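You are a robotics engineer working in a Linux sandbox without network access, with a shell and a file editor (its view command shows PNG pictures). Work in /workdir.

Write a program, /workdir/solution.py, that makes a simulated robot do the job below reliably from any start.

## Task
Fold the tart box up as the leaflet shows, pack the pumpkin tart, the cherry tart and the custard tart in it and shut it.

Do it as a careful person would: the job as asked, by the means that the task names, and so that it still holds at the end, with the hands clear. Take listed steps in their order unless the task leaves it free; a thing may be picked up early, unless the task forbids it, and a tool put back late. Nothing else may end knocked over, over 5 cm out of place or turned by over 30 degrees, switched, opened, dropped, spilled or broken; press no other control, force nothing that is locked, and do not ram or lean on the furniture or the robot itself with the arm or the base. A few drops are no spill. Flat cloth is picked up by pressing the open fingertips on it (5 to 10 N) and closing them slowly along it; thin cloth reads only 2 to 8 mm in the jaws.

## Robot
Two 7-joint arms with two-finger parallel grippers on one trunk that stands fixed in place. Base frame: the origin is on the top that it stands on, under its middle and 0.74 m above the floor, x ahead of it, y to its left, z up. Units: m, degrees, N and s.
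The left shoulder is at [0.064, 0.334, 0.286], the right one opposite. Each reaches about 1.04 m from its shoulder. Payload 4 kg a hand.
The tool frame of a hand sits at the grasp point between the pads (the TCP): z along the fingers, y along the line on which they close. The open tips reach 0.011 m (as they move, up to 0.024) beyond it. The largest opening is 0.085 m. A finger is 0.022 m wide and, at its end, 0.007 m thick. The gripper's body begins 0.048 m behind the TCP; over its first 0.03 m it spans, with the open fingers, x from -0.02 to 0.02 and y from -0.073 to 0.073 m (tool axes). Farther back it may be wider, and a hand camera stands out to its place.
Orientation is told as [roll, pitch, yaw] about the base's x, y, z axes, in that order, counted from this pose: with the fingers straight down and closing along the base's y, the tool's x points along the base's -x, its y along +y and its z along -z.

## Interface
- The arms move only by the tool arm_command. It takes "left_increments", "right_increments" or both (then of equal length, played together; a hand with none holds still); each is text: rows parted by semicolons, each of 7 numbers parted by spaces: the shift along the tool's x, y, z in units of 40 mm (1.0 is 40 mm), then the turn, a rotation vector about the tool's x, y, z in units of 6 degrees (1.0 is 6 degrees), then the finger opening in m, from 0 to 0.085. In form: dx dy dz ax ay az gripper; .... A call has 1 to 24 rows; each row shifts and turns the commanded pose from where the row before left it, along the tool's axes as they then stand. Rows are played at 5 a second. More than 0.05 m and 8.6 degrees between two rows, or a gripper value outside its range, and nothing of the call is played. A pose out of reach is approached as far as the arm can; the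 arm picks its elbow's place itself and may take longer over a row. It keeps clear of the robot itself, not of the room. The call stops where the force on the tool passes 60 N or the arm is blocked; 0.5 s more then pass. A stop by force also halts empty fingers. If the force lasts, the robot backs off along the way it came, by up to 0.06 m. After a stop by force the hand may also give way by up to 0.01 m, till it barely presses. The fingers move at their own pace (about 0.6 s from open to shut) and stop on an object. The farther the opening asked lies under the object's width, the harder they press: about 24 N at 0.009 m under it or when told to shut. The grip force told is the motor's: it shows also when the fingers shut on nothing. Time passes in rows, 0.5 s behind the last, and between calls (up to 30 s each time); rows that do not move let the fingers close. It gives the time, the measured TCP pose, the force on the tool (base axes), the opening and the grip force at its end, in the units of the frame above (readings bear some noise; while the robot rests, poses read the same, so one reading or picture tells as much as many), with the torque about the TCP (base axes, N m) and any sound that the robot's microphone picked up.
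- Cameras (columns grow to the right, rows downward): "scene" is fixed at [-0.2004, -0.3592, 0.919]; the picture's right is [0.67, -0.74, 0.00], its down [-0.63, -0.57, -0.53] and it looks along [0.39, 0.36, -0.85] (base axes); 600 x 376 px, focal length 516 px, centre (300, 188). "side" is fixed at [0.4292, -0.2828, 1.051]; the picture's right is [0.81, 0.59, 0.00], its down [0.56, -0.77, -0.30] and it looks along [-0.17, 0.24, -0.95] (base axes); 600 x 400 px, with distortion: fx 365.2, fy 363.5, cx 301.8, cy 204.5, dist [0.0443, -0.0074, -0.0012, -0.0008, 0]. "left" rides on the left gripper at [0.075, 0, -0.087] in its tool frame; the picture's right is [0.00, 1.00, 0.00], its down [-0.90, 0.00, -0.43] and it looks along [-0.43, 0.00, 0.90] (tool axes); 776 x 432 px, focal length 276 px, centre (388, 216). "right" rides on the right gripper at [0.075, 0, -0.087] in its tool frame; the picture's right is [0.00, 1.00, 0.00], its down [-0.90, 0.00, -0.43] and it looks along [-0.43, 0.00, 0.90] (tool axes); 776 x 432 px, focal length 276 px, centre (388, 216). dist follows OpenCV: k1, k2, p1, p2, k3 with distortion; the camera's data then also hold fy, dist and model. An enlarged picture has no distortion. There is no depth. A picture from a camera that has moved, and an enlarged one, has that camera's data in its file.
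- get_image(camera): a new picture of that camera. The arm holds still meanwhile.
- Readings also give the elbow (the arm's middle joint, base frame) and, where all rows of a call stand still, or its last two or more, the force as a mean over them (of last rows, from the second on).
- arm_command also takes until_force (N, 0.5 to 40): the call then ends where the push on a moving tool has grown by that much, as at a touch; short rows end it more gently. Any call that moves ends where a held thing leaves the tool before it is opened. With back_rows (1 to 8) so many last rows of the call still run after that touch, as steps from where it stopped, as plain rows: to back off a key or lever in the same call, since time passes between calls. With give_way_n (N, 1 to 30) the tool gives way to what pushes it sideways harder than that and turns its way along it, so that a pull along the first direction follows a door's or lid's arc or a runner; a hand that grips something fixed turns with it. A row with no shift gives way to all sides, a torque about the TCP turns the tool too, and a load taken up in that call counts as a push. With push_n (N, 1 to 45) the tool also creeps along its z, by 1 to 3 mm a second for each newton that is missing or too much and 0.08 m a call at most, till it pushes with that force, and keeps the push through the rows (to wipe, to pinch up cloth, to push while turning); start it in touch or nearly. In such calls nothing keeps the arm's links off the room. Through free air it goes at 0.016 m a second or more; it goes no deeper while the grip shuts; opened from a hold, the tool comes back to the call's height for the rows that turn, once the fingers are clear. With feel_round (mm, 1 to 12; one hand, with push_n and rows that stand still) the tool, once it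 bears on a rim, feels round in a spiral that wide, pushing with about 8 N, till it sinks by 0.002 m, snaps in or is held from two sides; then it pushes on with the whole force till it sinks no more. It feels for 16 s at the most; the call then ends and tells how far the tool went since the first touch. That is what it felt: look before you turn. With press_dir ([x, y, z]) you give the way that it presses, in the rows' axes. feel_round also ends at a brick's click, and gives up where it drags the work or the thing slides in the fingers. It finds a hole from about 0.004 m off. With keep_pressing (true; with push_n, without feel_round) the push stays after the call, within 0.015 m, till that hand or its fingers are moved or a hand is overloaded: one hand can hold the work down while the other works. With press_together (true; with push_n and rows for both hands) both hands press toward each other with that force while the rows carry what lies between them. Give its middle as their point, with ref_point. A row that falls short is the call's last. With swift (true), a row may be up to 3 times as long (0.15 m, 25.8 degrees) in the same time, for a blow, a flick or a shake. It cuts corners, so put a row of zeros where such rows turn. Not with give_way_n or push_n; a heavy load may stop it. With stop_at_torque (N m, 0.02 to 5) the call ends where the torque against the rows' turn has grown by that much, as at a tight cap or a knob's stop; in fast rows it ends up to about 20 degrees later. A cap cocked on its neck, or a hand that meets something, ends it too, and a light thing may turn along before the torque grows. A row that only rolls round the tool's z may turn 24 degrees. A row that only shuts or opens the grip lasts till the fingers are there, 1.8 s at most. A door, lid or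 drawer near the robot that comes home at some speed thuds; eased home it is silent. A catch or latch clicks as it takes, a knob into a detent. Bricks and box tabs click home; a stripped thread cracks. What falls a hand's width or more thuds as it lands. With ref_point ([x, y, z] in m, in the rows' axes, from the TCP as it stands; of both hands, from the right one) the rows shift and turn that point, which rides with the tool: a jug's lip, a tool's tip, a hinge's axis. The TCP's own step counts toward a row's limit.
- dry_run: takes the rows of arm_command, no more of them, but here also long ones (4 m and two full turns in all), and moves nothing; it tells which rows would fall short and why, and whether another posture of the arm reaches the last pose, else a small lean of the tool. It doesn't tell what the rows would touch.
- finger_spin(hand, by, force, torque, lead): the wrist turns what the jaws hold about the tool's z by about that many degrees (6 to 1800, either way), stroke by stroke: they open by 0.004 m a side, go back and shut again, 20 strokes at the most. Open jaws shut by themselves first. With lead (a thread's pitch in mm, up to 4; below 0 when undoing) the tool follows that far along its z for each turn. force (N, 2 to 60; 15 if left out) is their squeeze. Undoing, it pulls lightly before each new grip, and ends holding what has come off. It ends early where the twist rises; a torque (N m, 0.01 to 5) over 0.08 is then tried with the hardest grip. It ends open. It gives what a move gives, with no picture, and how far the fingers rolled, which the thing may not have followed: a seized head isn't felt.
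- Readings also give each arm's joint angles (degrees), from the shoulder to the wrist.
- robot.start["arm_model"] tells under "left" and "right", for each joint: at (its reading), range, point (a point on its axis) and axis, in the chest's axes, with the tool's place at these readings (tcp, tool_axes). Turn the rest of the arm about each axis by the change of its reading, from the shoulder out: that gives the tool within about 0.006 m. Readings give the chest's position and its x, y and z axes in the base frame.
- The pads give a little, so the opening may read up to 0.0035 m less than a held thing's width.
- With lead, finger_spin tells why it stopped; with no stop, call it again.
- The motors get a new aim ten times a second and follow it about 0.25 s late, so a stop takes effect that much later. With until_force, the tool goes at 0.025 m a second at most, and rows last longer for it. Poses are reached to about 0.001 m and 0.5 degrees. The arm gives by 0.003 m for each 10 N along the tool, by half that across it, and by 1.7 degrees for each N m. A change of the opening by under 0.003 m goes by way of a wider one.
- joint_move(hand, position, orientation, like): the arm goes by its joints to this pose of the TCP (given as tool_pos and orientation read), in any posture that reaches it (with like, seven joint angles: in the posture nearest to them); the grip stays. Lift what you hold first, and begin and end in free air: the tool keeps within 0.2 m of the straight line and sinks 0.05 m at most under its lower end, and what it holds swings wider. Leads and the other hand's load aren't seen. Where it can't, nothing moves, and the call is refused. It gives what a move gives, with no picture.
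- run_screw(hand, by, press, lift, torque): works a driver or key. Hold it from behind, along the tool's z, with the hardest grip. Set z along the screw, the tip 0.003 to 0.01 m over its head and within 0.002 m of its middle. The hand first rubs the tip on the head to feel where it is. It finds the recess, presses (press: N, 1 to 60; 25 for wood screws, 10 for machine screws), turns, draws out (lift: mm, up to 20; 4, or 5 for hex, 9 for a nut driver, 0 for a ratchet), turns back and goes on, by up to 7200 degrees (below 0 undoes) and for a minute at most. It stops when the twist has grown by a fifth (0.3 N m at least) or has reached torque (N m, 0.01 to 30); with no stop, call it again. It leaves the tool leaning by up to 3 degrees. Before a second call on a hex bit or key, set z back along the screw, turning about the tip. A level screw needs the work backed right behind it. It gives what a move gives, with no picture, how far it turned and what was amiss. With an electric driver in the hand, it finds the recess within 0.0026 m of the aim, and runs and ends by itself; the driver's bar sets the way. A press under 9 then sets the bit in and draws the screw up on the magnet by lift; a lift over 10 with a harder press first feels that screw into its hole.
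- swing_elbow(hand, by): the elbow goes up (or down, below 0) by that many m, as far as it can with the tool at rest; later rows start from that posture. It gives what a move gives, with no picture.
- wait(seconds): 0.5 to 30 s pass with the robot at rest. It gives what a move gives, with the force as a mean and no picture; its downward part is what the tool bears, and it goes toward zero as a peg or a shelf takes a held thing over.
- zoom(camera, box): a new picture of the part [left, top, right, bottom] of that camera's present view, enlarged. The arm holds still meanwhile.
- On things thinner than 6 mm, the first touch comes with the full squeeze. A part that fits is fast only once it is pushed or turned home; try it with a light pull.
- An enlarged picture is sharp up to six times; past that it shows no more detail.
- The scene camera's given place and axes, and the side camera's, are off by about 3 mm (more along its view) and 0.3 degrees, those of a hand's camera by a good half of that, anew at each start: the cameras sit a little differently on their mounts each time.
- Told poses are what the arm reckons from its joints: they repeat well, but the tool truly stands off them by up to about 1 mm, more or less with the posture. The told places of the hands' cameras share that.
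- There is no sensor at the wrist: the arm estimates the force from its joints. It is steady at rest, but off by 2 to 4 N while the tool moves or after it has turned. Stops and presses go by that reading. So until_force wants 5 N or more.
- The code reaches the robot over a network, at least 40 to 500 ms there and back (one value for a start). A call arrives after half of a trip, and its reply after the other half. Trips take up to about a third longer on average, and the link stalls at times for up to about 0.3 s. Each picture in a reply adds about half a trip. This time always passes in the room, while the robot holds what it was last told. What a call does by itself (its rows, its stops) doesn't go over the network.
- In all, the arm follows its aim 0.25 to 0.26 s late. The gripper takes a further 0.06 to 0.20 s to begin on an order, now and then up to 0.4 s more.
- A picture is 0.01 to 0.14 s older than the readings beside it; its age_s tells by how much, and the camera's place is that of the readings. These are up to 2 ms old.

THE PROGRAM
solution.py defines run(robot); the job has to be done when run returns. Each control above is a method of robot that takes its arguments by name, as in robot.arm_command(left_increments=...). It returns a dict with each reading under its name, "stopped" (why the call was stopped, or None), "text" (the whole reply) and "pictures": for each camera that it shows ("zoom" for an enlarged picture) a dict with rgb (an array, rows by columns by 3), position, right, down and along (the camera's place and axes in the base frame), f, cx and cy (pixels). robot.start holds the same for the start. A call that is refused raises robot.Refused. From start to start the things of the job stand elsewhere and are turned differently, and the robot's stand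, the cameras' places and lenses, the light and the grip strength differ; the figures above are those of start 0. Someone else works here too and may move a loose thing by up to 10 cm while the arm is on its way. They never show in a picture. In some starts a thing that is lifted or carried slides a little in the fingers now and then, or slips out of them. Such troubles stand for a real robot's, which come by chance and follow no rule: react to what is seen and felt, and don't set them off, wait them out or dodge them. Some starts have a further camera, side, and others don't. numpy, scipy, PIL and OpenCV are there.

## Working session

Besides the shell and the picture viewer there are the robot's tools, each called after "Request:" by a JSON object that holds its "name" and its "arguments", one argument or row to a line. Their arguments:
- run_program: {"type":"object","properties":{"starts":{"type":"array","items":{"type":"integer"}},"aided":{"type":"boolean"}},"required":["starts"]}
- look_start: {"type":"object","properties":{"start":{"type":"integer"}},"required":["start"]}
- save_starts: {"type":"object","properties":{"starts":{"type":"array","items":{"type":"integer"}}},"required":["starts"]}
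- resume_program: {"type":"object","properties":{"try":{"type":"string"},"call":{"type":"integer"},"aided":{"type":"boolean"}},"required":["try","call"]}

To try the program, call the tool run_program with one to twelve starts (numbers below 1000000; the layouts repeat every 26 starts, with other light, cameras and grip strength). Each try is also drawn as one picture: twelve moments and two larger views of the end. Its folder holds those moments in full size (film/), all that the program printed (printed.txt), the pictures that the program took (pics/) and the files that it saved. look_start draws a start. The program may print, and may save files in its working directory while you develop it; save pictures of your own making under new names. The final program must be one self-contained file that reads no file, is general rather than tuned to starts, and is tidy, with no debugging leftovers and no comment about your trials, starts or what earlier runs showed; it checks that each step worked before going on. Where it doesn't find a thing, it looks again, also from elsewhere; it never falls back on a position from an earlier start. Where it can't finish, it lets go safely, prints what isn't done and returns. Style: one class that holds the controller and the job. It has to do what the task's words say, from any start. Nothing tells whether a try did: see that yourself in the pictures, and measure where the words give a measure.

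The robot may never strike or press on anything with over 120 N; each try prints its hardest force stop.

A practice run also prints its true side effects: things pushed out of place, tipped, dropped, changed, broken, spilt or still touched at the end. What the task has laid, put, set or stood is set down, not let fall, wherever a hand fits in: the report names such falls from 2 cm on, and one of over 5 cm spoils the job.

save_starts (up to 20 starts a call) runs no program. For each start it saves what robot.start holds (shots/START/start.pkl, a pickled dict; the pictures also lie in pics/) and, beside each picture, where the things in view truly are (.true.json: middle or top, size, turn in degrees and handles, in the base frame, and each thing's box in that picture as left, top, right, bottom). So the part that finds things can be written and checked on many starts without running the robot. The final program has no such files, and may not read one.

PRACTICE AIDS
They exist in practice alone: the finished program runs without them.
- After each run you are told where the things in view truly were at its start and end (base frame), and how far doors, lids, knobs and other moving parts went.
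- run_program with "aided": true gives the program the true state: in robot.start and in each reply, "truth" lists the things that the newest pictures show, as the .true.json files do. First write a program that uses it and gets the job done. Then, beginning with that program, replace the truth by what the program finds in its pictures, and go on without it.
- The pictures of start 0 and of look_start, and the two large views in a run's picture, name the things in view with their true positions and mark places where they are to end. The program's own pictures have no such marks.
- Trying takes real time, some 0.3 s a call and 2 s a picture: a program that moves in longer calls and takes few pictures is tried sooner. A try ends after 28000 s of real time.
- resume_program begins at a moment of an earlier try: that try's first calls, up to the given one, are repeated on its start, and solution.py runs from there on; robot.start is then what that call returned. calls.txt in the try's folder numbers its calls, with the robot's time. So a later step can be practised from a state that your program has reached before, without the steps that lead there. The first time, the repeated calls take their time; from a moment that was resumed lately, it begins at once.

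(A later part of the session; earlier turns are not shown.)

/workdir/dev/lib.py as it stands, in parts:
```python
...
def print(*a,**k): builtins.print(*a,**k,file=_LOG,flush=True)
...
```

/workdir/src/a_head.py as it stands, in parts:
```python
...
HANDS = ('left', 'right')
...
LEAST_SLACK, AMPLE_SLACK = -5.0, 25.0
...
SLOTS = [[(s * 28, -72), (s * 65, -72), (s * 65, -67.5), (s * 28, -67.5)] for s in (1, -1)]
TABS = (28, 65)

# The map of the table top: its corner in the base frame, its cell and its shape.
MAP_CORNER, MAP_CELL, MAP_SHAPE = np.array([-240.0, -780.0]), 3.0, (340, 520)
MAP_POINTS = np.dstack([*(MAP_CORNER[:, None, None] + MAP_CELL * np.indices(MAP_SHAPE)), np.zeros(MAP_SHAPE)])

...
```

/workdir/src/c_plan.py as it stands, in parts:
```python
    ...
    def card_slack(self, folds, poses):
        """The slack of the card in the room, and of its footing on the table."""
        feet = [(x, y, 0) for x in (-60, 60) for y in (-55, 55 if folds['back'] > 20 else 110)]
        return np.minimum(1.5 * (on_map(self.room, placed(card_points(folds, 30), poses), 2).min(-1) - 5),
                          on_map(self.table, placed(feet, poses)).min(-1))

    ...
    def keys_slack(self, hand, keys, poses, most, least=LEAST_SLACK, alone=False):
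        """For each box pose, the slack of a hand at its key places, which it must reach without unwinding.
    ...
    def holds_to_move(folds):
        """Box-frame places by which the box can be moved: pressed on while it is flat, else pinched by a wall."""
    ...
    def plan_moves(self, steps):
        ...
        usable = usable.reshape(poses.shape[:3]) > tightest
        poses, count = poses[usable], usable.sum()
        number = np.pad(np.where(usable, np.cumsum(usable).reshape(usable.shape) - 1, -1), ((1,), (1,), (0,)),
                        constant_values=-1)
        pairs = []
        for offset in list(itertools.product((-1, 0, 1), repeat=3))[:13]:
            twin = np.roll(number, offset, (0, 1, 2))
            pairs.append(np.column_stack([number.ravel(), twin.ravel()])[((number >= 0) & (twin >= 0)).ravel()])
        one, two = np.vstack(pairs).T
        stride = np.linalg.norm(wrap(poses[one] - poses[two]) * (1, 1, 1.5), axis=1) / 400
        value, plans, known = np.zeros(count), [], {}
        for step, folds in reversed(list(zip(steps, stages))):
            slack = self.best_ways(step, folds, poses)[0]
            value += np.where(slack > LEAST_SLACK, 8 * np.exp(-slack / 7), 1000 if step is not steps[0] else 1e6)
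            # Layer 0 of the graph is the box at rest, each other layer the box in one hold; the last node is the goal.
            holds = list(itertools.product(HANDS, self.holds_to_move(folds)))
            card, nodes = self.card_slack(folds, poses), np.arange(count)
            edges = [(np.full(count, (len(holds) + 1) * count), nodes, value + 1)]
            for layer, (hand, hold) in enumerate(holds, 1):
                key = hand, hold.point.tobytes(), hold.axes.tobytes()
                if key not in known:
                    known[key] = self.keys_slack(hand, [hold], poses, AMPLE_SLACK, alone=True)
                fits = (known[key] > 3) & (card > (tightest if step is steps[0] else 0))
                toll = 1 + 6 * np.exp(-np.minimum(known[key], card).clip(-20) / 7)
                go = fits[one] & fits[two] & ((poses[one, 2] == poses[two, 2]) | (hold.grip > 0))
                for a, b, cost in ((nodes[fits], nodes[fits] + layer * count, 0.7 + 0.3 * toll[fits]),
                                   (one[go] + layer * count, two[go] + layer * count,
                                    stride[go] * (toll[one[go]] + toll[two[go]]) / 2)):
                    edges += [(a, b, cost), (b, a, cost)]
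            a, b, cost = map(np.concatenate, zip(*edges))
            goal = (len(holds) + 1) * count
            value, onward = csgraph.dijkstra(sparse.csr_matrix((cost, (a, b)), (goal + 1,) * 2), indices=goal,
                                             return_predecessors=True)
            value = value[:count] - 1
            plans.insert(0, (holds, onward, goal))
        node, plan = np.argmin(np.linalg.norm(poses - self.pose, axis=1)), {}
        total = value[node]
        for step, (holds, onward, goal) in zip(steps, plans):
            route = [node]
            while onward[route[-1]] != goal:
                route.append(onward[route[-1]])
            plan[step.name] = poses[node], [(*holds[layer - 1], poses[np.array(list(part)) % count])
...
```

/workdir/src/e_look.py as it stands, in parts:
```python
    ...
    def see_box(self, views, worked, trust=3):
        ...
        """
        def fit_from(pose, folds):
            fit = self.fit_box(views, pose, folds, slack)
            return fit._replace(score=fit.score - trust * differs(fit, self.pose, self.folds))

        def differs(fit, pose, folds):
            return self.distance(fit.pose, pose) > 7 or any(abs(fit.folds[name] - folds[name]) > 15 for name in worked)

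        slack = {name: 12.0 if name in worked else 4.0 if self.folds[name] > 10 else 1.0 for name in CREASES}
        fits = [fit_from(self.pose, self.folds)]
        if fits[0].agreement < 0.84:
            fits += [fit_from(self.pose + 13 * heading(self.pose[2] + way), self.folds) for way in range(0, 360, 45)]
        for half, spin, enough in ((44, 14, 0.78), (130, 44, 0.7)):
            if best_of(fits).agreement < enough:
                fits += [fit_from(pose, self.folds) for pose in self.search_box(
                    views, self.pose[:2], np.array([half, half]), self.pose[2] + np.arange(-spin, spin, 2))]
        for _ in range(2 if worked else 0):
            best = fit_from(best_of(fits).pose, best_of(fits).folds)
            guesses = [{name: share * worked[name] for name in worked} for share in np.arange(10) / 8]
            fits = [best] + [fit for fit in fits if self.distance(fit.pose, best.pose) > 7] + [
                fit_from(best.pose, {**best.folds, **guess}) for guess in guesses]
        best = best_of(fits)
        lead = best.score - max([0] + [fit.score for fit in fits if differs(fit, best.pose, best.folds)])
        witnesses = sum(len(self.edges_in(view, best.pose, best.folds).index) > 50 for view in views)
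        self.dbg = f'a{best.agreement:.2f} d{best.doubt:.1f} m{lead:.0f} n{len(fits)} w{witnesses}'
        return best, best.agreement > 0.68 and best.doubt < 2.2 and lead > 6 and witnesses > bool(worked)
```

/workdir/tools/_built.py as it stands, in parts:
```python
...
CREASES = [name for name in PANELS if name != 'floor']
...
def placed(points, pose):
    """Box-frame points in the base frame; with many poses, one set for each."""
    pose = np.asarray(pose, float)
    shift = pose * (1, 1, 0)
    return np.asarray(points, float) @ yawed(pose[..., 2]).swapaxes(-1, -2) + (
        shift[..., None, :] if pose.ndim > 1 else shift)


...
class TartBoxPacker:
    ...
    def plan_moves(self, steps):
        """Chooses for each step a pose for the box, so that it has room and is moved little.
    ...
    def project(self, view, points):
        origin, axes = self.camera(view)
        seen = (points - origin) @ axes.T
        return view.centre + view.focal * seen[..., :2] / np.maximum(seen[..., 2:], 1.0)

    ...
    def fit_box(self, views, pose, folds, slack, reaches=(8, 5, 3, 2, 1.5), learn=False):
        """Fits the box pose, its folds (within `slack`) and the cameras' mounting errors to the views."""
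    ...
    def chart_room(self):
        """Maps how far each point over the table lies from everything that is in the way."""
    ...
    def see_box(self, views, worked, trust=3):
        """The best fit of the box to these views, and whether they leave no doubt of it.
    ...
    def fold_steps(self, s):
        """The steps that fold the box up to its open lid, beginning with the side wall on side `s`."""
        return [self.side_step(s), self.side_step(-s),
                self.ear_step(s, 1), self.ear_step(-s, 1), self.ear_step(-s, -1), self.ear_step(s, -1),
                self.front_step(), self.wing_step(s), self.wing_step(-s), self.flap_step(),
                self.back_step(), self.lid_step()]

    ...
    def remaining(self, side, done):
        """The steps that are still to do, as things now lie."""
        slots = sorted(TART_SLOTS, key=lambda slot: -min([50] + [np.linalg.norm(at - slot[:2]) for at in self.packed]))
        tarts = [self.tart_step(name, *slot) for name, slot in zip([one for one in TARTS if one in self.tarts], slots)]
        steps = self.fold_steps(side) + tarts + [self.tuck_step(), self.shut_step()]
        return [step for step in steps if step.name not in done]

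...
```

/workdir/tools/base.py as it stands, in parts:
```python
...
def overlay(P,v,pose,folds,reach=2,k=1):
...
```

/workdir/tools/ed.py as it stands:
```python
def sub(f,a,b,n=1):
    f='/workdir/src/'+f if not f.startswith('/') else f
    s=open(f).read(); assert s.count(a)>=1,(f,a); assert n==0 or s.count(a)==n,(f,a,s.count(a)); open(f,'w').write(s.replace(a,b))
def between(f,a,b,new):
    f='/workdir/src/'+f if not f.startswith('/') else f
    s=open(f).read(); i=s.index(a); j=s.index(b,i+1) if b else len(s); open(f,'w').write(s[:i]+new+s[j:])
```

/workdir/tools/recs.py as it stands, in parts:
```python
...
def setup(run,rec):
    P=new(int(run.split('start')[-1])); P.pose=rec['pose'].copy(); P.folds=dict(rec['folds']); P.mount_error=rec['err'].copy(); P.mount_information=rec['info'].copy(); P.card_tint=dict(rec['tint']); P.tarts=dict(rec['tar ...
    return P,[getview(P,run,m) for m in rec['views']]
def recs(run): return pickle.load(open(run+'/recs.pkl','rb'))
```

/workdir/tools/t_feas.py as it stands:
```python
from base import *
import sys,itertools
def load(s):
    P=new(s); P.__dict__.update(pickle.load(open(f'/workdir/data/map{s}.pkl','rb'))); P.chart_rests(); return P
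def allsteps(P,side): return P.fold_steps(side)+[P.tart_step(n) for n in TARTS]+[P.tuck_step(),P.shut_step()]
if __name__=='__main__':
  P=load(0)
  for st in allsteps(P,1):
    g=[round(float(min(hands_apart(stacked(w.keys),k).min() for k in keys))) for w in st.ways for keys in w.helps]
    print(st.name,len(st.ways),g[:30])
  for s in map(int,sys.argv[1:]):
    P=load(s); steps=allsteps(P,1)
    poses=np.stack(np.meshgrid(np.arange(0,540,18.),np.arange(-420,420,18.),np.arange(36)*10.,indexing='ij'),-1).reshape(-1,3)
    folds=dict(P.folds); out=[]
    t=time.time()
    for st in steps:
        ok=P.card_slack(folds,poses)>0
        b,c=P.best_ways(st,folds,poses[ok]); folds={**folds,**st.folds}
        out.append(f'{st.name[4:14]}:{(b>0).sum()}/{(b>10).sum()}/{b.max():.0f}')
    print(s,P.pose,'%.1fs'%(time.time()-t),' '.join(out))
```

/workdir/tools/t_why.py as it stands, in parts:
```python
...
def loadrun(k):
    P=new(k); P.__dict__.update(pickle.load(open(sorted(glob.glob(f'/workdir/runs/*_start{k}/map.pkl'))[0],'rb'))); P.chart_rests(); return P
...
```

```bash
cd /workdir; tail -22 runs/068_start113/log.txt | cut -c1-200; grep -n -A3 -B8 "TROUBLE" runs/068_start119/trace.txt | cut -c1-220; cd tools; cat > w2.py <<'EOF'
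from t_why import *
import tracemalloc,resource
def rss(): return resource.getrusage(resource.RUSAGE_SELF).ru_maxrss//1024
print(rss()); P=loadrun(106); print(rss())
tracemalloc.start()
P.chart_room(); print('room',tracemalloc.get_traced_memory()[1]>>20,rss()); tracemalloc.reset_peak()
P.plan_moves(P.fold_steps(1)[:2]); print('plan2',tracemalloc.get_traced_memory()[1]>>20,rss()); tracemalloc.reset_peak()
P.plan_moves(P.remaining(1,[])); print('plan',tracemalloc.get_traced_memory()[1]>>20,rss())
EOF
python w2.py
```

```text
[370 t712]   look mv[-0.7  0.5  0.4] err[ 0.9 -0.7 -0.3] fe+=7 fe-=8 rim=-4 inner=4 a0.80 d1.2 m140 n9 w2   
[370 t712] STEP the wings
[370 t712]   way right 2 0 slack 17
[377 t726]   look mv[-0.8  0.7  0.2] err[ 0.   0.6 -0.2] fe+=9 fe-=8 a0.87 d1.0 m254 n1 w2   
[384 t737]   look mv[ 0.2 -1.1 -0.2] err[-1.8  1.3  0. ] s+=3 fe+=10 fe-=9 rim=-4 inner=4 a0.94 d1.1 m77 n11 w2  | true lid=67 w+=86 w-=87 
[384 t737] STEP the lid shut
[384 t737]   way left 0  slack 18
[390 t748]   look mv[ 1.8 -1.3 -0. ] err[ 0.3 -0.1  0.1] s+=4 fe+=10 fe-=8 rim=-4 inner=4 a0.85 d1.7 m80 n1 w1   
[398 t765]   look mv[-0.3  0.1 -0.1] err[ 2.3 -0.4  0.1] s+=4 s-=3 fe+=11 fe-=10 rim=-6 lid=-32 flap=-5 a0.89 d1.5 m9 n11 w2  | true lid=91 
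[398 t765] FAILED s+=93 s-=93 fe+=101 fe-=99 be+=93 be-=93 front=88 rim=79 inner=96 back=93 lid=59 w+=87 w-=87 flap=95
[398 t765] STEP the lid shut
[398 t765]   way left 0  slack 13
[401 t768]   look mv[-2.3  0.4 -0.1] err[ 2.4 -0.7  0.1] s+=4 s-=3 fe+=12 fe-=10 rim=-6 lid=-34 flap=-4 a0.87 d1.5 m120 n1 w2   
[409 t785]   look mv[-2.4  0.7 -0.1] err[ 2.4 -0.4  0.2] s+=4 s-=4 fe+=8 fe-=7 rim=-8 lid=-45 a0.86 d1.5 m13 n11 w2  | true lid=91 
[409 t785] FAILED s+=93 s-=93 fe+=98 fe-=97 be+=93 be-=93 front=88 rim=77 inner=92 back=92 lid=47 w+=89 w-=87 flap=102
[409 t785] STEP the lid shut
[409 t785] plan 1 cost 1.3 moves 0 2s
[409 t785]   way right 0  slack 13
[415 t800]   look mv[-2.4  0.4 -0.2] err[0.4 0.7 0.2] s+=3 fe+=9 fe-=7 rim=-7 lid=-46 flap=4 a0.86 d1.4 m119 n1 w1   
[423 t817]   look mv[-0.4 -0.7 -0.2] err[0.9 0.1 0.2] s+=4 fe+=9 fe-=8 rim=-8 inner=-4 lid=-33 flap=-5 a0.90 d1.6 m10 n11 w1 UNSURE | true lid=91 
[426 t824]   look mv[-0.3 -0.6 -0.2] err[ 0.4 -0.2  0.2] s+=5 s-=3 fe+=6 rim=-6 lid=8 a0.90 d1.3 m67 n11 w2  | true lid=91 
[426 t824] END s+=94 s-=93 fe+=96 fe-=96 be+=93 be-=93 front=90 rim=79 inner=90 back=91 lid=99 w+=89 w-=87 flap=102 real 1648 elbow -0.3699
324-##   look mv[-0.7  1.2 -0.1] err[ 1.9 -0.6 -0.3]  a0.94 d1.2 m45 n11 w2  | true flap=103 
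325-## STEP the back wall
326-##   way right 1 18 slack 14
327-335 t570 travel l [-7.6  8.1 88.9] F[0.7 2.4 0.1] g0.0 el7 q5 r [ 11.5 308.6 137.2] F[-2.4 -0.3  0.8] g30.1 el3 q8 
328-336 t572 travel l [ -0.3 -17.5  73.1] F[-0.6  2.6  0.4] g0.0 el3 q3 r [ -1.2 249.8  70.5] F[-2.1 -0.1 -0.1] g30.1 el9 q-1 
329-##   look mv[-2.1  0.6  0.3] err[ 1.  -0.2 -0.1] fe+=-4 fe-=-4 a0.86 d1.0 m222 n1 w2   
330-339 t574 hold_down l [  1.  -18.6  10. ] F[-0.4  0.9  0.5] g0.0 el18 q-4 
331-340 t576 feel_down<hold_down l [  0.4 -19.2   7.2] F[ 0.2 -0.5  1.3] g0.0 el19 q-4 stopped in row 1 (left hand): the force on the tool changed by as much as was asked; the commanded pose now lies on the row's line, a
332:## TROUBLE the holding finger did not land on the card hold_down
333-341 t577 lift_hands<let_go l [  0.8 -18.8  95.4] F[ 0.8  1.5 -0.4] g0.0 el6 q5 
334-342 t578 set_grip<let_go r [ -0.9 250.4  72.5] F[-2.8 -0.4  0.3] g45.9 el9 q-1 
335-343 t579 lift_hands<let_go r [ -0.7 250.7  94.9] F[-2.7 -0.2 -1.2] g45.9 el9 q-2 
--
371-##   way left 0  slack 8
372-380 t656 travel<travel_alone l [ 68.3 -79.6 229.1] F[ 0.8  0.2 -0.2] g71.9 el11 q-3 r [ -0.6 197.  290.2] F[-1.1  0.7  0.3] g0.0 el4 q23 
373-381 t659 travel<travel_alone l [130.  -50.7 161.9] F[ 1.2 -1.5  0.9] g71.9 el34 q-20 r [ -0.6 196.9 290.2] F[-1.2  0.8  1.1] g0.0 el4 q23 
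374-382 t661 travel<travel_alone l [183.1 -23.6 106.7] F[ 0.2 -5.2 -1.4] g71.9 el72 q-37 r [ -0.6 196.9 290.2] F[-1.1  0.2  0.9] g0.0 el4 q23 
375-383 t663 straighten<travel l [182.3 -23.5 106.7] F[ 0.3 -5.4 -1.8] g71.9 el40 q-21 left hand out of reach, approached as far as the arm can: row 1
376-384 t664 travel<travel_alone l [200.5 -15.1  88.9] F[ 1.2 -4.5  0.9] g71.9 el58 q-28 r [ -0.6 196.9 290.2] F[-1.1  0.1  1.1] g0.0 el4 q23 
377-386 t666 take_tart<pack l [202.4 -14.3  31.6] F[-0.2 -4.  -1.5] g71.9 el46 q-15 
378-387 t667 feel_down<take_tart l [202.3 -14.2  27.7] F[ 0.2 -0.1  1.9] g71.9 el45 q-14 stopped in row 1 (left hand): the force on the tool changed by as much as was asked; the commanded pose now lies on the row's line,
379:## TROUBLE the fingers did not come down beside the tart take_tart<pack
380-388 t669 set_grip<let_go l [202.4 -14.2  32.6] F[-0.5 -1.3  0.8] g85.0 el44 q-14 
381-389 t670 lift_hands<let_go l [202.2 -14.7  95. ] F[ 0.8 -1.8  0.7] g85.0 el57 q-27 
382-390 t672 lift_hands<look l [201.5 -15.4 290.1] F[-0.  -0.4 -1. ] g85.0 el9 q-32 
93
112
room 292 400
plan2 841 957
plan 842 998
```

```bash
cd /workdir/tools; cat recs.py; cat > w2.py <<'EOF'
from recs import *
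import sys
R=[r for r in pickle.load(open('/workdir/runs/068_start113/recs.pkl','rb')) if r['step']=='the lid shut' and r['worked']]
print(len(R),[v['n'] for r in R for v in r['views']])
EOF
python w2.py; sed -n 1,215p ../src/d_see.py
```

```text
from base import *
import os
import functools
@functools.lru_cache(None)
def files(run):
    ns=[float(l.split()[1]) for l in open(run+'/calls.txt') if 'get_image' in l]
    fs=sorted((f for f in glob.glob(run+'/pics/*.png') if not os.path.basename(f).startswith('000')),key=lambda f:int(os.path.basename(f).split('_')[0]))
    return np.array(ns),fs
def getview(P,run,m):
    ts,fs=files(run); near=np.flatnonzero(np.abs(ts-m['r']['time'])<1.6); f=min((fs[i] for i in near if m['hand'] in os.path.basename(fs[i])),key=lambda f:abs(ts[fs.index(f)]-m['r']['time']))
    pic=dict(m['pic'],rgb=np.array(Image.open(f).convert('RGB'))); P.state.update(m['r']); return P.to_view(m['hand'],pic)
def setup(run,rec):
    P=new(int(run.split('start')[-1])); P.pose=rec['pose'].copy(); P.folds=dict(rec['folds']); P.mount_error=rec['err'].copy(); P.mount_information=rec['info'].copy(); P.card_tint=dict(rec['tint']); P.tarts=dict(rec['tarts'])
    return P,[getview(P,run,m) for m in rec['views']]
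def recs(run): return pickle.load(open(run+'/recs.pkl','rb'))
4 [397, 398, 408, 409, 422, 423, 422, 423, 426]
    # ================================================================ pictures

    def snap(self, hand):
        """A picture from a hand's camera, with the robot's own parts masked."""
        return self.to_view(hand, self.call('get_image', camera=hand)['pictures'][hand])

    def to_view(self, hand, picture):
        colour = cv2.cvtColor(np.asarray(picture['rgb'], np.float32) / 255, cv2.COLOR_RGB2Lab)
        view = View(hand, colour, None, np.array(picture['position']) * 1000,
                    np.array([picture['right'], picture['down'], picture['along']], float),
                    float(picture['f']), np.array([picture['cx'], picture['cy']]) - 0.5)
        return view._replace(clear=self.not_robot(view))

    def not_robot(self, view):
        """The mask of the pixels that show no part of the robot."""
        rows, columns = view.colour.shape[:2]
        v, u = np.mgrid[1.5:rows:4, 1.5:columns:4]
        rays = unit(np.dstack([u - view.centre[0], v - view.centre[1], np.full_like(u, view.focal)]) @ view.axes)
        hidden = np.zeros(u.shape, bool)
        rods = [(np.array(a, float), np.array(b, float), radius) for a, b, radius in MAST]
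        for hand in HANDS:
            place, shoulder = self.measured(hand), self.shoulder[hand]
            elbow, wrist = self.reading(hand, 'elbow') * 1000, place.point - place.axes[:, 2] * WRIST
            rods += [(shoulder * (1, 1, 0), shoulder, 50), (shoulder, elbow, 52), (elbow, wrist, 48)]
            blocks = hand_blocks(place.grip)
            if hand == view.hand:
                blocks = blocks[:-2]
            else:
                rods.append((wrist, place.point - place.axes[:, 2] * 140, 50))
            start, slope = (view.origin - place.point) @ place.axes, 1 / (rays @ place.axes + 1e-9)
            for low, high in blocks:
                one, two = (low - start) * slope, (high - start) * slope
                hidden |= np.maximum(np.minimum(one, two).max(-1), 0) < np.maximum(one, two).min(-1)
        for a, b, radius in rods:
            hidden |= segment_gap(view.origin, view.origin + rays * 1500, a, b) < radius
        hidden = cv2.dilate(hidden.astype(np.uint8), np.ones((3, 3), np.uint8))
        return 1 - cv2.resize(hidden, (columns, rows), interpolation=cv2.INTER_NEAREST)

    def camera(self, view):
        """The camera's place and axes, corrected by what is known of its mounting error."""
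        error = self.mount_error[6 * HANDS.index(view.hand):][:6]
        axes = Rotation.from_rotvec(np.radians(error[3:])).as_matrix() @ view.axes
        return view.origin - error[:3] @ axes, axes

    def project(self, view, points):
        origin, axes = self.camera(view)
        seen = (points - origin) @ axes.T
        return view.centre + view.focal * seen[..., :2] / np.maximum(seen[..., 2:], 1.0)

    @staticmethod
    def sample(image, pixels):
        """The image's values at sub-pixel places; zero outside it."""
        flat = np.clip(pixels, -9, 9999).reshape(len(pixels), -1, 2).astype(np.float32)
        values = cv2.remap(image, flat, None, cv2.INTER_LINEAR)
        return values.reshape(pixels.shape[:-1] + image.shape[2:])

    def from_above(self, view, image, height, corner=MAP_CORNER, cell=MAP_CELL, shape=MAP_SHAPE):
        """An image of this view laid onto the level plane at this height, and where it is valid."""
        origin, axes = self.camera(view)
        lens = np.array([[view.focal, 0, view.centre[0]], [0, view.focal, view.centre[1]], [0, 0, 1]])
        plane = np.column_stack([[0, cell, 0], [cell, 0, 0], np.array([*corner, height]) - origin])
        warp = lens @ axes @ plane
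        laid, valid = (cv2.warpPerspective(one, warp, shape[::-1], flags=cv2.INTER_LINEAR | cv2.WARP_INVERSE_MAP)
                       for one in (image, view.clear))
        in_front = np.add.outer(warp[2, 1] * np.arange(shape[0]), warp[2, 0] * np.arange(shape[1])) + warp[2, 2] > 30
        return laid, cv2.erode(valid * in_front, np.ones((3, 3), np.uint8)).astype(np.float32)

    # ================================================================ seeing the box

    def edges_in(self, view, pose, folds):
        """The card's edge samples that this view shows."""
        frames = list(panel_frames(folds).values())
        spin, shift = (np.array([frame[i] for frame in frames]) for i in (0, 1))
        origin, axes = self.camera(view)
        eyes = np.einsum('pji,pj->pi', spin, in_box(origin, pose) - shift)
        inner_face = eyes[EDGE_PANEL, 2] > CARD / 2
        bend = np.array([folds[name] for name in CREASES] + [0.0])[EDGE_CREASE]
        corner = CARD / 2 * np.tan(np.radians(np.clip(bend, 0, 100)) / 2) * np.where(inner_face, -1, 0.7)
        flat = EDGE_POINT + EDGE_NORMAL * corner[:, None] + np.outer(inner_face, UP * CARD)
        sight = unit(eyes[EDGE_PANEL] - flat)
        cut_face = (EDGE_CREASE < 0) & ((sight * EDGE_NORMAL).sum(1) > 0.05)
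        shown = cut_face | (((EDGE_CREASE < 0) | (bend > 40)) & (np.abs(sight[:, 2]) > 0.15))
        spins = spin[EDGE_PANEL]
        points = np.einsum('nij,nj->ni', spins, flat) + shift[EDGE_PANEL]
        normals = np.einsum('nij,nj->ni', spins, EDGE_NORMAL)
        for index, (_, corners) in enumerate(PANELS.values()):
            target = (points - np.where(cut_face, 0.0, 2.5)[:, None] * normals - shift[index]) @ spin[index]
            share = (CARD / 2 - eyes[index, 2]) / (target[:, 2] - eyes[index, 2] + 1e-9)
            crossing = eyes[index] + (target - eyes[index]) * share[:, None]
            shown &= (EDGE_PANEL == index) | (share < 0) | (share > 1) | (outside_by(corners, crossing) > 1.0)
        through = spins[:, :, 2] * np.where(inner_face, -CARD, CARD)[:, None] * cut_face[:, None]
        pixel, along, out, back = (self.project(view, placed(points + step, pose))
                                   for step in (0, np.cross(normals, spins[:, :, 2]), normals + through, through))
        across = unit((along - pixel)[:, ::-1] * (1, -1))
        across *= np.sign((across * (out - pixel)).sum(1, keepdims=True))
        for offset in (-4, 4):
            shown &= self.sample(view.clear, pixel + offset * across) > 0
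        points = placed(points, pose)
        scale = view.focal / np.maximum((points - origin) @ axes[2], 1.0)
        band = ((back - pixel) * across).sum(1)
        worth = np.where(EDGE_CREASE < 0, 1.0, np.where(inner_face, 0.4 * np.minimum(bend / 85, 1) ** 2, 0.6))
        return Edges(np.flatnonzero(shown), *(one[shown] for one in (points, pixel, across, scale, band, worth)))

    def edge_strength(self, view, edges, reach):
        """Pixel offsets across each edge, and how much the picture looks like that edge at each."""
        count = int(np.ceil(2 * np.clip(reach * np.median(edges.scale), 1.0, 40)))
        width = np.clip(np.round(2 * edges.band), 3, 24).astype(int)[:, None]
        steps = (np.arange(-count - 4, count + width.max() + 4) + 0.5) / 2
        tangent = edges.across[:, ::-1] * (1, -1) * edges.scale[:, None]
        line = edges.pixel[:, None] + steps[None, :, None] * edges.across[:, None]
        profile = sum(self.sample(view.colour, line + slide * tangent[:, None]) for slide in (-2, -1, 0, 1, 2)) / 5
        total = np.pad(np.cumsum(profile, 1), ((0, 0), (1, 0), (0, 0)))
        rows, at = np.arange(len(width))[:, None], np.arange(2 * count + 1)[None] + 4
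        inside, band, beyond = ((total[rows, end] - total[rows, start]) / (end - start)[..., None]
                                for start, end in ((at - 3, at), (at, at + width), (at + width, at + width + 3)))
        paleness = np.array([1.0, -1.0, 0.0])
        dark_band = (inside - band) @ paleness + 0.5 * np.clip((beyond - band) @ paleness, 0, None)
        step, outline = np.linalg.norm(np.array([inside - band, band - beyond]) * (0.7, 1.4, 1.4), axis=-1)
        contrast = np.where(edges.band[:, None] > 0.8, np.maximum(dark_band, 0.5 * outline), step)
        strength = contrast / (contrast + 12) * (0.25 + 0.75 * self.cardness(view.hand, inside))
        return np.arange(-count, count + 1) / 2, strength

    def cardness(self, hand, colour):
        """How much a colour is the card's, whatever the brightness; in its own shade the card is yellower."""
        tint = colour[..., 1:] / (colour[..., :1] + 16) - self.card_tint[hand]
        tint -= np.clip(tint[..., 1:], 0, 0.16) * (0.35, 1)
        return np.exp(-((tint / (0.08, 0.12)) ** 2).sum(-1))

    def match_edges(self, view, edges, reach):
        """For each edge the pixel offset at which it is seen, and the strength there."""
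        offsets, strength = self.edge_strength(view, edges, reach)
        span = np.maximum(reach * edges.scale, 1.5)[:, None]
        best = np.argmax((strength * np.exp(-0.5 * (offsets / span) ** 2))[:, 1:-1], 1) + 1
        left, peak, right = (strength[np.arange(len(best)), best + i] for i in (-1, 0, 1))
        nudge = np.clip((right - left) / np.maximum(2 * (2 * peak - left - right), 1e-4), -1, 1)
        return offsets[best] + nudge / 2, peak

    def fit_box(self, views, pose, folds, slack, reaches=(8, 5, 3, 2, 1.5), learn=False):
        """Fits the box pose, its folds (within `slack`) and the cameras' mounting errors to the views."""
        creases, mounts = slice(3, 3 + len(CREASES)), slice(3 + len(CREASES), 15 + len(CREASES))
        size = mounts.stop + 3 * len(views)
        known_error, pose = self.mount_error.copy(), np.array(pose, float)
        start = np.r_[pose, [folds[name] for name in CREASES], known_error, np.zeros(3 * len(views))]
        spread = np.r_[30, 30, 10, [slack[name] for name in CREASES], np.full(12, np.inf), [0.5] * 3 * len(views)]
        prior = np.diag(1 / spread ** 2)
        prior[mounts, mounts] = self.mount_information
        state = start.copy()
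        for reach in reaches:
            information, pull, tally = prior.copy(), prior @ (start - state), np.zeros(3)
            frames = panel_frames(folds)
            pivots = placed([frames[n][0] @ CREASE_LINES[n][0] + frames[n][1] for n in CREASES], pose)
            hinges = np.array([frames[n][0] @ CREASE_LINES[n][1] for n in CREASES]) @ turn(UP, pose[2]).T
            for number, view in enumerate(views):
                own = slice(mounts.stop + 3 * number, mounts.stop + 3 * number + 3)
                view = view._replace(origin=view.origin - state[own])
                edges = self.edges_in(view, pose, folds)
                if len(edges.index) < 10:
                    continue
                offset, strength = self.match_edges(view, edges, reach)
                origin, axes = self.camera(view)
                seen = (edges.point - origin) @ axes.T
                # The edge's shift in mm for a shift of its point, in the camera's and in the base's axes.
                lens = np.column_stack([edges.across, -(edges.across * seen[:, :2]).sum(1) / seen[:, 2]])
                base = lens @ axes
                slope = np.zeros((len(offset), size))
                slope[:, :2], slope[:, own] = base[:, :2], base
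                slope[:, 2] = np.radians(np.cross(edges.point - pose * (1, 1, 0), base)[:, 2])
                slope[:, creases] = CARRIES[EDGE_PANEL[edges.index]] * np.radians(
                    (np.cross(hinges, edges.point[:, None] - pivots) * base[:, None]).sum(-1))
                first = mounts.start + 6 * HANDS.index(view.hand)
                slope[:, first:first + 6] = np.hstack([lens, np.radians(np.cross(seen, lens))])
                miss = offset / edges.scale
                noise = 0.6 + 0.7 / edges.scale
                weight = ((np.clip(strength / 0.35, 0, 1) * edges.worth) ** 2
                          / (1 + (miss / (0.3 * reach + 0.3 / edges.scale)) ** 2) ** 2 / noise ** 2 / 2)
                information += slope.T @ (slope * weight[:, None])
                pull += slope.T @ (weight * miss)
                seen = np.clip(strength / 0.2 - 0.5, 0, 1) * np.clip(3 - 2 * np.abs(miss) / noise, 0, 1)
                tally += np.array([seen, np.where(edges.band > 0.8, 0.5, 0.3), np.ones_like(seen)]) @ edges.worth
            state += np.linalg.solve(information, pull)
            pose, folds = state[:3].copy(), dict(zip(CREASES, state[creases]))
            self.mount_error = state[mounts].copy()
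        covariance = np.linalg.inv(information)
        agreement = tally[0] / max(tally[2], 60)
        if learn and agreement > 0.7:
            self.mount_information = np.linalg.inv(covariance[mounts, mounts])
        else:
            self.mount_error = known_error
        doubt = np.sqrt(covariance[0, 0] + covariance[1, 1] + covariance[2, 2] * np.radians(120) ** 2)
        return Fit(tally[0] - tally[1], agreement, doubt, pose, folds)

    def search_box(self, views, centre, half, yaws):
        """The likeliest poses of the box, folded as it is, within `half` of `centre`."""
        sharp = np.array([self.folds[name] > 40 for name in CREASES] + [True])[EDGE_CREASE]
        frames = list(panel_frames(self.folds).values())
        spin, shift = (np.array([frame[i] for frame in frames])[EDGE_PANEL[sharp]] for i in (0, 1))
        points = np.einsum('nij,nj->ni', spin, EDGE_POINT[sharp] + UP * CARD / 2) + shift
        tangents = np.einsum('nij,nj->ni', spin, np.cross(EDGE_NORMAL[sharp], UP))
        level = np.abs(tangents[:, 2]) < 0.3
        return self.sweep(views, points[level], bearing(tangents[level]) + 90, centre, half, yaws)

    def sweep(self, views, points, normals, centre, half, yaws):
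        """The poses at which a shape's level edges (points, bearings of their normals) show best."""
        cell, bins = 2.0, 8
        margin = np.linalg.norm(points[:, :2], axis=1).max() + 10
        levels, level_of = np.unique(np.round((points[:, 2] - 2) / 8) * 8 + 2, return_inverse=True)
        corner = np.asarray(centre, float) - half - margin
        shape = tuple(2 * np.ceil((np.asarray(half) + margin) / cell).astype(int))
        maps = []
        for level in levels:
            total, seen = np.zeros((bins, shape[0] // 2, shape[1] // 2), np.float32), 0.6
            for view in views:
                laid, valid = self.from_above(view, view.colour, level, corner, cell, shape)
                laid = cv2.GaussianBlur(laid, (0, 0), 0.8) * np.float32([0.7, 1.4, 1.4])
                dx, dy = np.gradient(laid, axis=(0, 1))
```

```bash
cd /workdir/tools; cat > w2.py <<'EOF'
from recs import *
import sys
run='/workdir/runs/068_start113'
R=[r for r in recs(run) if r['step']=='the lid shut' and r['worked']]
P,V=setup(run,R[0]); rec=R[0]; fit,sure=P.see_box(V,rec['worked']); print(P.dbg,fit.folds['lid'])
tf={**P.folds,**rec['tf']}; print(rec['tf']); t=P.fit_box(V,rec['tp'],tf,dict.fromkeys(CREASES,1.)); print(t.score,t.agreement,fit.score,fit.agreement)
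ims=[]
for v in V:
    c=P.project(v,placed([(0,0,30)],fit.pose))[0].astype(int); row=[]
    for f in (fit,t):
        im=overlay(P,v,f.pose,f.folds,k=2); im=np.pad(im,((300,300),(300,300),(0,0))); row.append(im[2*c[1]+100:2*c[1]+500,2*c[0]+50:2*c[0]+550])
    ims.append(np.hstack(row))
Image.fromarray(np.vstack(ims)).save('/tmp/m.png')
import collections; D=collections.defaultdict(list)
for run in glob.glob('/workdir/runs/06[78]_start*'):
    for r in recs(run):
        if r['tf'].get('inner',0)>90:
            for k,x in r['tf'].items(): D[k].append(x)
for k in D: print(k,np.percentile(D[k],[2,20,50,80,98]))
EOF
python w2.py
```

```text
a0.89 d1.5 m9 n11 w2 58.65739868412653
{'rim': 85.2, 'lid': 91.1, 'flap': 99.9, 'inner': 93.8, 'front': 89.3, ('front ear', 1): 89.5, ('front ear', -1): 89.5, ('wing', -1): 87.3, ('wing', 1): 87.2, ('side', -1): 89.6, ('side', 1): 89.2}
92.37104053527469 0.8196197654904868 138.20989119710765 0.8883636374696903Traceback (most recent call last):
  File "/workdir/tools/w2.py", line 16, in <module>
    for r in recs(run):
             ~~~~^^^^^
  File "/workdir/tools/recs.py", line 15, in recs
    def recs(run): return pickle.load(open(run+'/recs.pkl','rb'))
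                                      ~~~~^^^^^^^^^^^^^^^^^^^^^^
FileNotFoundError: [Errno 2] No such file or directory: '/workdir/runs/068_start121/recs.pkl'
```

View /tmp/m.png

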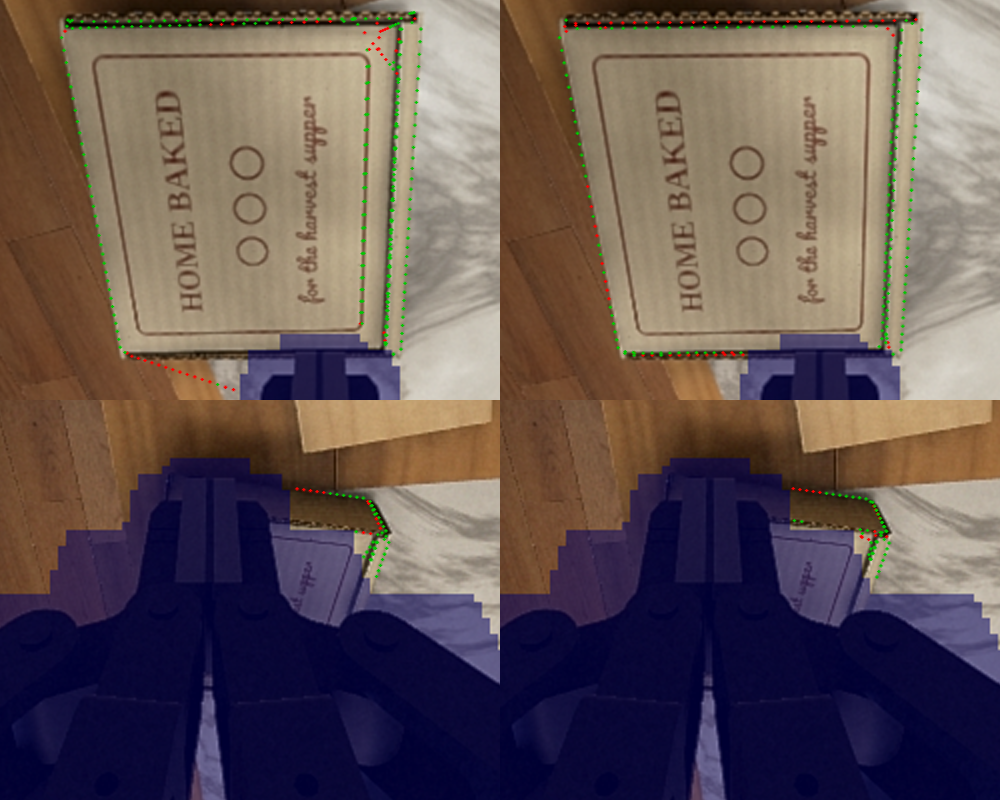

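```bash
cd /workdir/tools; cat > w2.py <<'EOF'
from recs import *
import collections; D=collections.defaultdict(list)
for run in glob.glob('/workdir/runs/06[78]_start*'):
    for r in recs(run) if os.path.exists(run+'/recs.pkl') else []:
        if r['tf'].get('inner',0)>90:
            for k,x in r['tf'].items(): D[k].append(x)
for k in D: print(k,np.percentile(D[k],[2,20,50,80,98]))
EOF
python w2.py; cd ..; grep -h -B3 -A12 "FAILED" runs/068_start125/log.txt | cut -c1-200 | head -20; sed -n '/STEP the left side wall/,/FAILED/p' runs/068_start125/trace.txt | cut -c1-170 | tail -24
```

```text
rim [79.8 81.8 82.4 83.5 85.4]
('back ear', -1) [89.5 90.9 92.1 93.2 95.4]
inner [93.6 95.4 96.5 97.1 99. ]
('side', -1) [88.4 88.5 88.6 89.5 90. ]
front [89.3 89.3 89.3 89.3 89.4]
('back ear', 1) [90.2  90.52 91.7  92.4  94.7 ]
('front ear', 1) [89.5 89.5 89.5 89.5 89.5]
back [-0.3 -0.2  0.  48.2 90.6]
('front ear', -1) [89.5 89.5 89.5 89.5 89.5]
('side', 1) [88.4  88.5  88.6  89.14 89.83]
lid [-0.1   0.1  13.2  66.   91.35]
('wing', -1) [ 0.56 43.7  48.   86.   87.3 ]
('wing', 1) [ 0.4  46.58 47.4  86.   87.2 ]
flap [  0.   97.7 100.4 102.6 102.9]
[37 t78]   look mv[-0.3  0.7 -0. ] err[ 0.9 -0.1  0.1]  a0.99 d0.9 m225 n1 w2   
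[42 t82]   look mv[-0.9 -0.1  0.1] err[ 1.  -0.1 -0.1]  a0.98 d1.1 m150 n1 w2   
[54 t116]   look mv[-3.1  0.5 -1.3] err[0.8 0.3 0. ]  a1.00 d0.8 m62 n19 w2  | true s-=13 
[54 t116] FAILED s-=12
[54 t116] STEP the left side wall
[54 t116]   way right 4 7 slack 14
[57 t120]   look mv[-0.8 -0.3 -0. ] err[0.8 0.4 0. ]  a1.00 d0.9 m225 n1 w2   
[62 t124]   look mv[-0.6 -0.4  0.1] err[ 0.9  0.3 -0.1]  a1.00 d1.1 m153 n1 w2   
[69 t149]   look mv[-2.8  0.1 -1.1] err[ 0.8 -0.1  0. ]  a0.97 d0.8 m101 n11 w2  | true s-=80 
[69 t149] STEP the right side wall
[69 t149]   way left 2 1 slack 16
[74 t156]   look mv[-0.8  0.1 -0. ] err[ 0.  -0.5 -0. ]  a0.99 d0.9 m213 n1 w2   
[79 t160]   look mv[-0.   0.5  0. ] err[ 0.4 -0.4 -0.2]  a0.96 d1.0 m140 n1 w2   
[90 t191]   look mv[-0.5 -0.2 -0.2] err[ 0.1 -0.5  0. ]  a0.94 d0.8 m88 n11 w2  | true s+=82 
[90 t191] STEP the left back ear
[90 t191]   way left 0 3 slack 16
386 t700 travel l [128.8 120.8 200.6] F[ 0.8  1.2 -0.6] g0.0 el36 q19 r [-128.3  120.5  200.2] F[-1.4  0.5 -1.8] g0.0 el4 q4 
##   look mv[-0.3  0.6  0.1] err[0.8 0.2 0. ] fe+=-6 fe-=-7 a0.96 d1.0 m281 n1 w2   
389 t703 both<tuck l [ 88.3 113.1 150.8] F[ 7.6 -0.1  2. ] g0.0 el7 q15 r [-88.1 111.9 151.5] F[-5.8  1.9 -0.4] g0.0 el7 q8 
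390 t707 both<tuck l [ 87.2 -55.9  50.1] F[4.1 1.6 3.1] g0.0 el50 q19 r [-88.  -55.6  48.9] F[-4.3  0.9 -2.7] g0.0 el2 q3 
391 t708 both<tuck l [114.7 -54.9 119.4] F[ 0.9  1.3 -0.3] g0.0 el49 q23 r [-115.4  -55.2  119.5] F[-0.5  1.9 -2.4] g0.0 el5 q5 
392 t710 lift_hands<look l [114.4 -68.  250.4] F[-0.7  0.7 -1.3] g0.0 el37 q25 r [-114.8  -68.4  250.9] F[-0.4  2.4 -2.4] g0.0 el1 q5 
##   look mv[6.4 8.8 3.5] err[ 2.5 -0.2 -0.2] s-=5 fe+=-5 fe-=-5 rim=-6 inner=6 a0.92 d1.1 m64 n22 w2  | true lid=68 w+=86 w-=86 
## STEP the lid shut
##   way left 0  slack 25
395 t714 travel<travel_alone l [  0.5 -34.9 133.7] F[1.1 0.7 1.6] g0.0 el47 q22 r [-184.9  -48.9  246.5] F[ 0.4  0.2 -0.9] g0.0 el5 q12 
396 t717 travel<travel_alone l [  0.4 -35.  133.7] F[0.6 0.3 1.9] g0.0 el47 q22 r [-247.8  -41.4  242.2] F[-1.   1.5 -1.7] g0.0 el0 q18 
397 t718 travel<travel_alone l [  0.4 -35.  133.7] F[0.7 0.6 1.8] g0.0 el47 q22 r [-275.   -37.5  239.5] F[-0.1  1.8 -1.1] g0.0 el4 q20 
##   look mv[-2.5  0.2  0.2] err[ 2.1  0.4 -0.2] s-=5 fe+=-5 fe-=-5 rim=-6 inner=6 a0.93 d2.0 m74 n1 w1   
400 t719 shut l [ -0.  -34.4  99.3] F[ 1.3  0.4 -0.1] g0.0 el48 q21 
401 t722 feel_down<shut l [ -1.1 -35.8  41.5] F[0.2 0.2 6.2] g0.0 el49 q18 
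402 t728 pause<shut l [ -0.7 -35.3  40.4] F[0.4 1.6 5.4] g0.0 el49 q18 r [-275.3  -38.   239.6] F[-0.5  1.9 -1.3] g0.0 el4 q20 
403 t729 lift_hands<shut l [ -0.7 -35.3 130.3] F[-1.3  1.2  0. ] g0.0 el47 q22 
404 t733 pause<shut l [ -0.7 -35.4 130.1] F[-1.2  1.2  0.3] g0.0 el48 q22 r [-275.2  -38.   239.6] F[-0.6  1.7 -1.5] g0.0 el4 q20 
405 t734 lift_hands<look l [  0.3 -35.3 194.4] F[-2.2  0.3 -0.5] g0.0 el43 q24 
##   look mv[-2.4 -0.3 -0. ] err[ 5.6 -2.2 -0.1] s+=3 s-=4 front=7 rim=-6 inner=6 lid=-24 flap=-5 a0.94 d1.9 m12 n11 w1 UNSURE | true lid=91 
408 t738 travel<travel_alone l [  4.4 -37.4 257.8] F[-3.3  0.8  1.1] g0.0 el12 q10 r [-275.2  -38.   239.6] F[-0.9  1.4 -1.6] g0.0 el4 q20 
409 t740 travel<travel_alone l [  8.7 -40.3 320.4] F[-0.5  1.4 -0.1] g0.0 el4 q1 r [-275.3  -38.   239.5] F[-0.8  1.4 -1.3] g0.0 el4 q20 
##   look mv[-2.3 -0.3 -0.1] err[ 3.8 -1.1 -0. ] s-=4 fe+=-3 fe-=-6 front=4 rim=-5 inner=6 lid=5 a0.94 d1.6 m17 n11 w2  | true lid=91 
## END s+=93 s-=93 fe+=86 fe-=84 be+=91 be-=94 front=93 rim=78 inner=102 back=87 lid=96 w+=85 w-=88 flap=98 real 1469 elbow -0.456
```

```bash
cd /workdir/tools; cat t_see.py; cat > e1.py <<'EOF'
from ed import *
between('c_plan.py',"            # Layer 0 of the graph is the box at rest","            value = value[:count] - 1","""            # Layer 0 of the graph is the box at rest, each other layer the box in one hold; the last node is the goal.
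            holds = list(itertools.product(HANDS, self.holds_to_move(folds)))
            card, nodes, goal = self.card_slack(folds, poses), np.arange(count, dtype=np.int32), (len(holds) + 1) * count
            edges = [(np.full_like(nodes, goal), nodes, value + 1)]
            for layer, (hand, hold) in enumerate(holds, 1):
                key = hand, hold.point.tobytes(), hold.axes.tobytes()
                if key not in known:
                    # A fingertip that drags the flat blank cannot turn it.
                    most = np.where((poses[:, 2] == yaws[0]) | (hold.grip > 0), AMPLE_SLACK, LEAST_SLACK)
                    known[key] = self.keys_slack(hand, [hold], poses, most, alone=True)
                fits = (known[key] > 3) & (card > (tightest if step is steps[0] else 0))
                toll = 1 + 6 * np.exp(-np.minimum(known[key], card).clip(-20) / 7)
                go = fits[one] & fits[two]
                edges += [(nodes[fits], nodes[fits] + layer * count, 0.7 + 0.3 * toll[fits]),
                          (one[go] + layer * count, two[go] + layer * count,
                           stride[go] * (toll[one[go]] + toll[two[go]]) / 2)]
            a, b, cost = map(np.concatenate, zip(*edges))
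            value, onward = csgraph.dijkstra(sparse.csr_matrix((cost, (a, b)), (goal + 1,) * 2), directed=False,
                                             indices=goal, return_predecessors=True)
""")
sub('c_plan.py',"one, two = np.vstack(pairs).T\n","one, two = np.vstack(pairs).astype(np.int32).T\n")
sub('e_look.py',"        slack = {name: 12.0 if name in worked","""        if self.folds['inner'] > 80 and 'inner' not in worked:
            self.folds.update(LOCKED_FOLDS)
        slack = {name: 12.0 if name in worked""")
sub('e_look.py',"""        return best, best.agreement > 0.68 and best.doubt < 2.2 and lead > 6 and witnesses > bool(worked)""",
"""        clear_lead = lead > (25 if differs(best, best.pose, self.folds) else 6)
        return best, best.agreement > 0.68 and best.doubt < 2.2 and clear_lead and witnesses > bool(worked)""")
sub('a_head.py',"TABS = (28, 65)\n","""TABS = (28, 65)
# The folds that the inner wall holds once its tabs are in their slots.
LOCKED_FOLDS = {'front': 89.0, 'rim': 82.5, 'inner': 96.5,
                **{(name, s): 89.0 for name in ('side', 'front ear') for s in (1, -1)}}
""")
EOF
python e1.py; cat > w2.py <<'EOF'
from t_why import *
import tracemalloc,resource
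def rss(): return resource.getrusage(resource.RUSAGE_SELF).ru_maxrss//1024
P=loadrun(106); print(rss())
tracemalloc.start(); t=time.time()
print(P.plan_moves(P.fold_steps(1)[:2])[0]); print('plan2',tracemalloc.get_traced_memory()[1]>>20,rss(),time.time()-t); tracemalloc.reset_peak()
print(P.plan_moves(P.remaining(1,[]))[0]); print('plan',tracemalloc.get_traced_memory()[1]>>20,rss(),time.time()-t)
EOF
python w2.py
```

```text
# t_see.py MODE EVERY runs...: MODE 0 as run, 1 box disturbed, 2 step failed (previous look judged as this step's check)
from recs import *
import sys
SH={n:(n if isinstance(n,str) else ''.join(w[0] for w in n[0].split())+'+-'[n[1]<0]) for n in CREASES}
mode,every=int(sys.argv[1]),int(sys.argv[2]); rng=np.random.default_rng(0); END={'064_start55':214,'064_start76':390,'064_start59':420,'064_start74':445}
for run in sorted(sum((glob.glob('/workdir/runs/'+a+'*') for a in sys.argv[3:]),[])):
    R=[r for r in recs(run) if r['views'][-1]['n']<END.get(run[-11:],1e9) and len(r['views'])<6]; out=[]; n=0; t=time.time(); A=[]; uns=0; E=[]
    for i,rec in enumerate(R):
        W=rec['worked']; W=W if isinstance(W,dict) else {k:rec['folds'][k] for k in W}; exp=dict(rec['folds']); trust=rec.get('trust',3 if W else 30)
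        if i%every or rec['tp'] is None: continue
        if mode==2:
            if not W or len(W)>3: continue
            j=[k for k in range(i) if R[k]['worked'] and R[k]['step']!=rec['step']]
            if not j: continue
            rec=R[j[-1]]; exp={**rec['folds'],**rec['tf'],**W}
            if rec['tp'] is None: continue
        P,V=setup(run,rec); P.folds=exp
        if mode==3 and i: P.folds={**carry,**{k:W[k] for k in W if exp[k]==W[k]}}
        if mode==2 or P.distance(P.pose,rec['tp'])>9 and rec['step'] in ('the wings','the lid shut'): P.pose=rec['tp']+rng.normal(0,1,3)*(2,2,1)
        if mode==1: a=rng.uniform(0,360); P.pose=rec['tp']+heading(a)*rng.uniform(10,100)+(0,0,rng.uniform(-20,20))
        fit,sure=P.see_box(V,W,trust); d=fit.pose-rec['tp']; d[2]=wrap(d[2]); tf=rec['tf']; n+=1; e=np.hypot(*d[:2])+2*abs(d[2]); E.append(e); uns+=not sure
        carry=fit.folds if trust==3 or not i and 0 else P.folds
        if e<5: A.append(fit.agreement)
        fe=[f'{SH[n]}:{fit.folds[n]:.0f}/{tf[n]:.0f}' for n in tf if abs(fit.folds[n]-tf[n])>(7 if n in W and n!='rim' else 14)]
        if e>4 or fe and sure or fit.agreement<0.55: out.append(f"{rec['views'][-1]['n']}:{rec['step'][4:16]}{'*'*bool(W)} {'SURE' if sure else 'uns'} e{e:.0f} {P.dbg} {' '.join(fe[:3])}")
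    print(run[-2:],f'n{n} uns{uns} e{np.median(E):.1f} a{np.percentile(A or [0],[0,10,50])}','%.0fs'%(time.time()-t),' | '.join(out[:7]),len(out),flush=True)
112
4.878068994588073
plan2 830 948 5.424848556518555
19.458000246927313
plan 831 961 30.160632371902466
```

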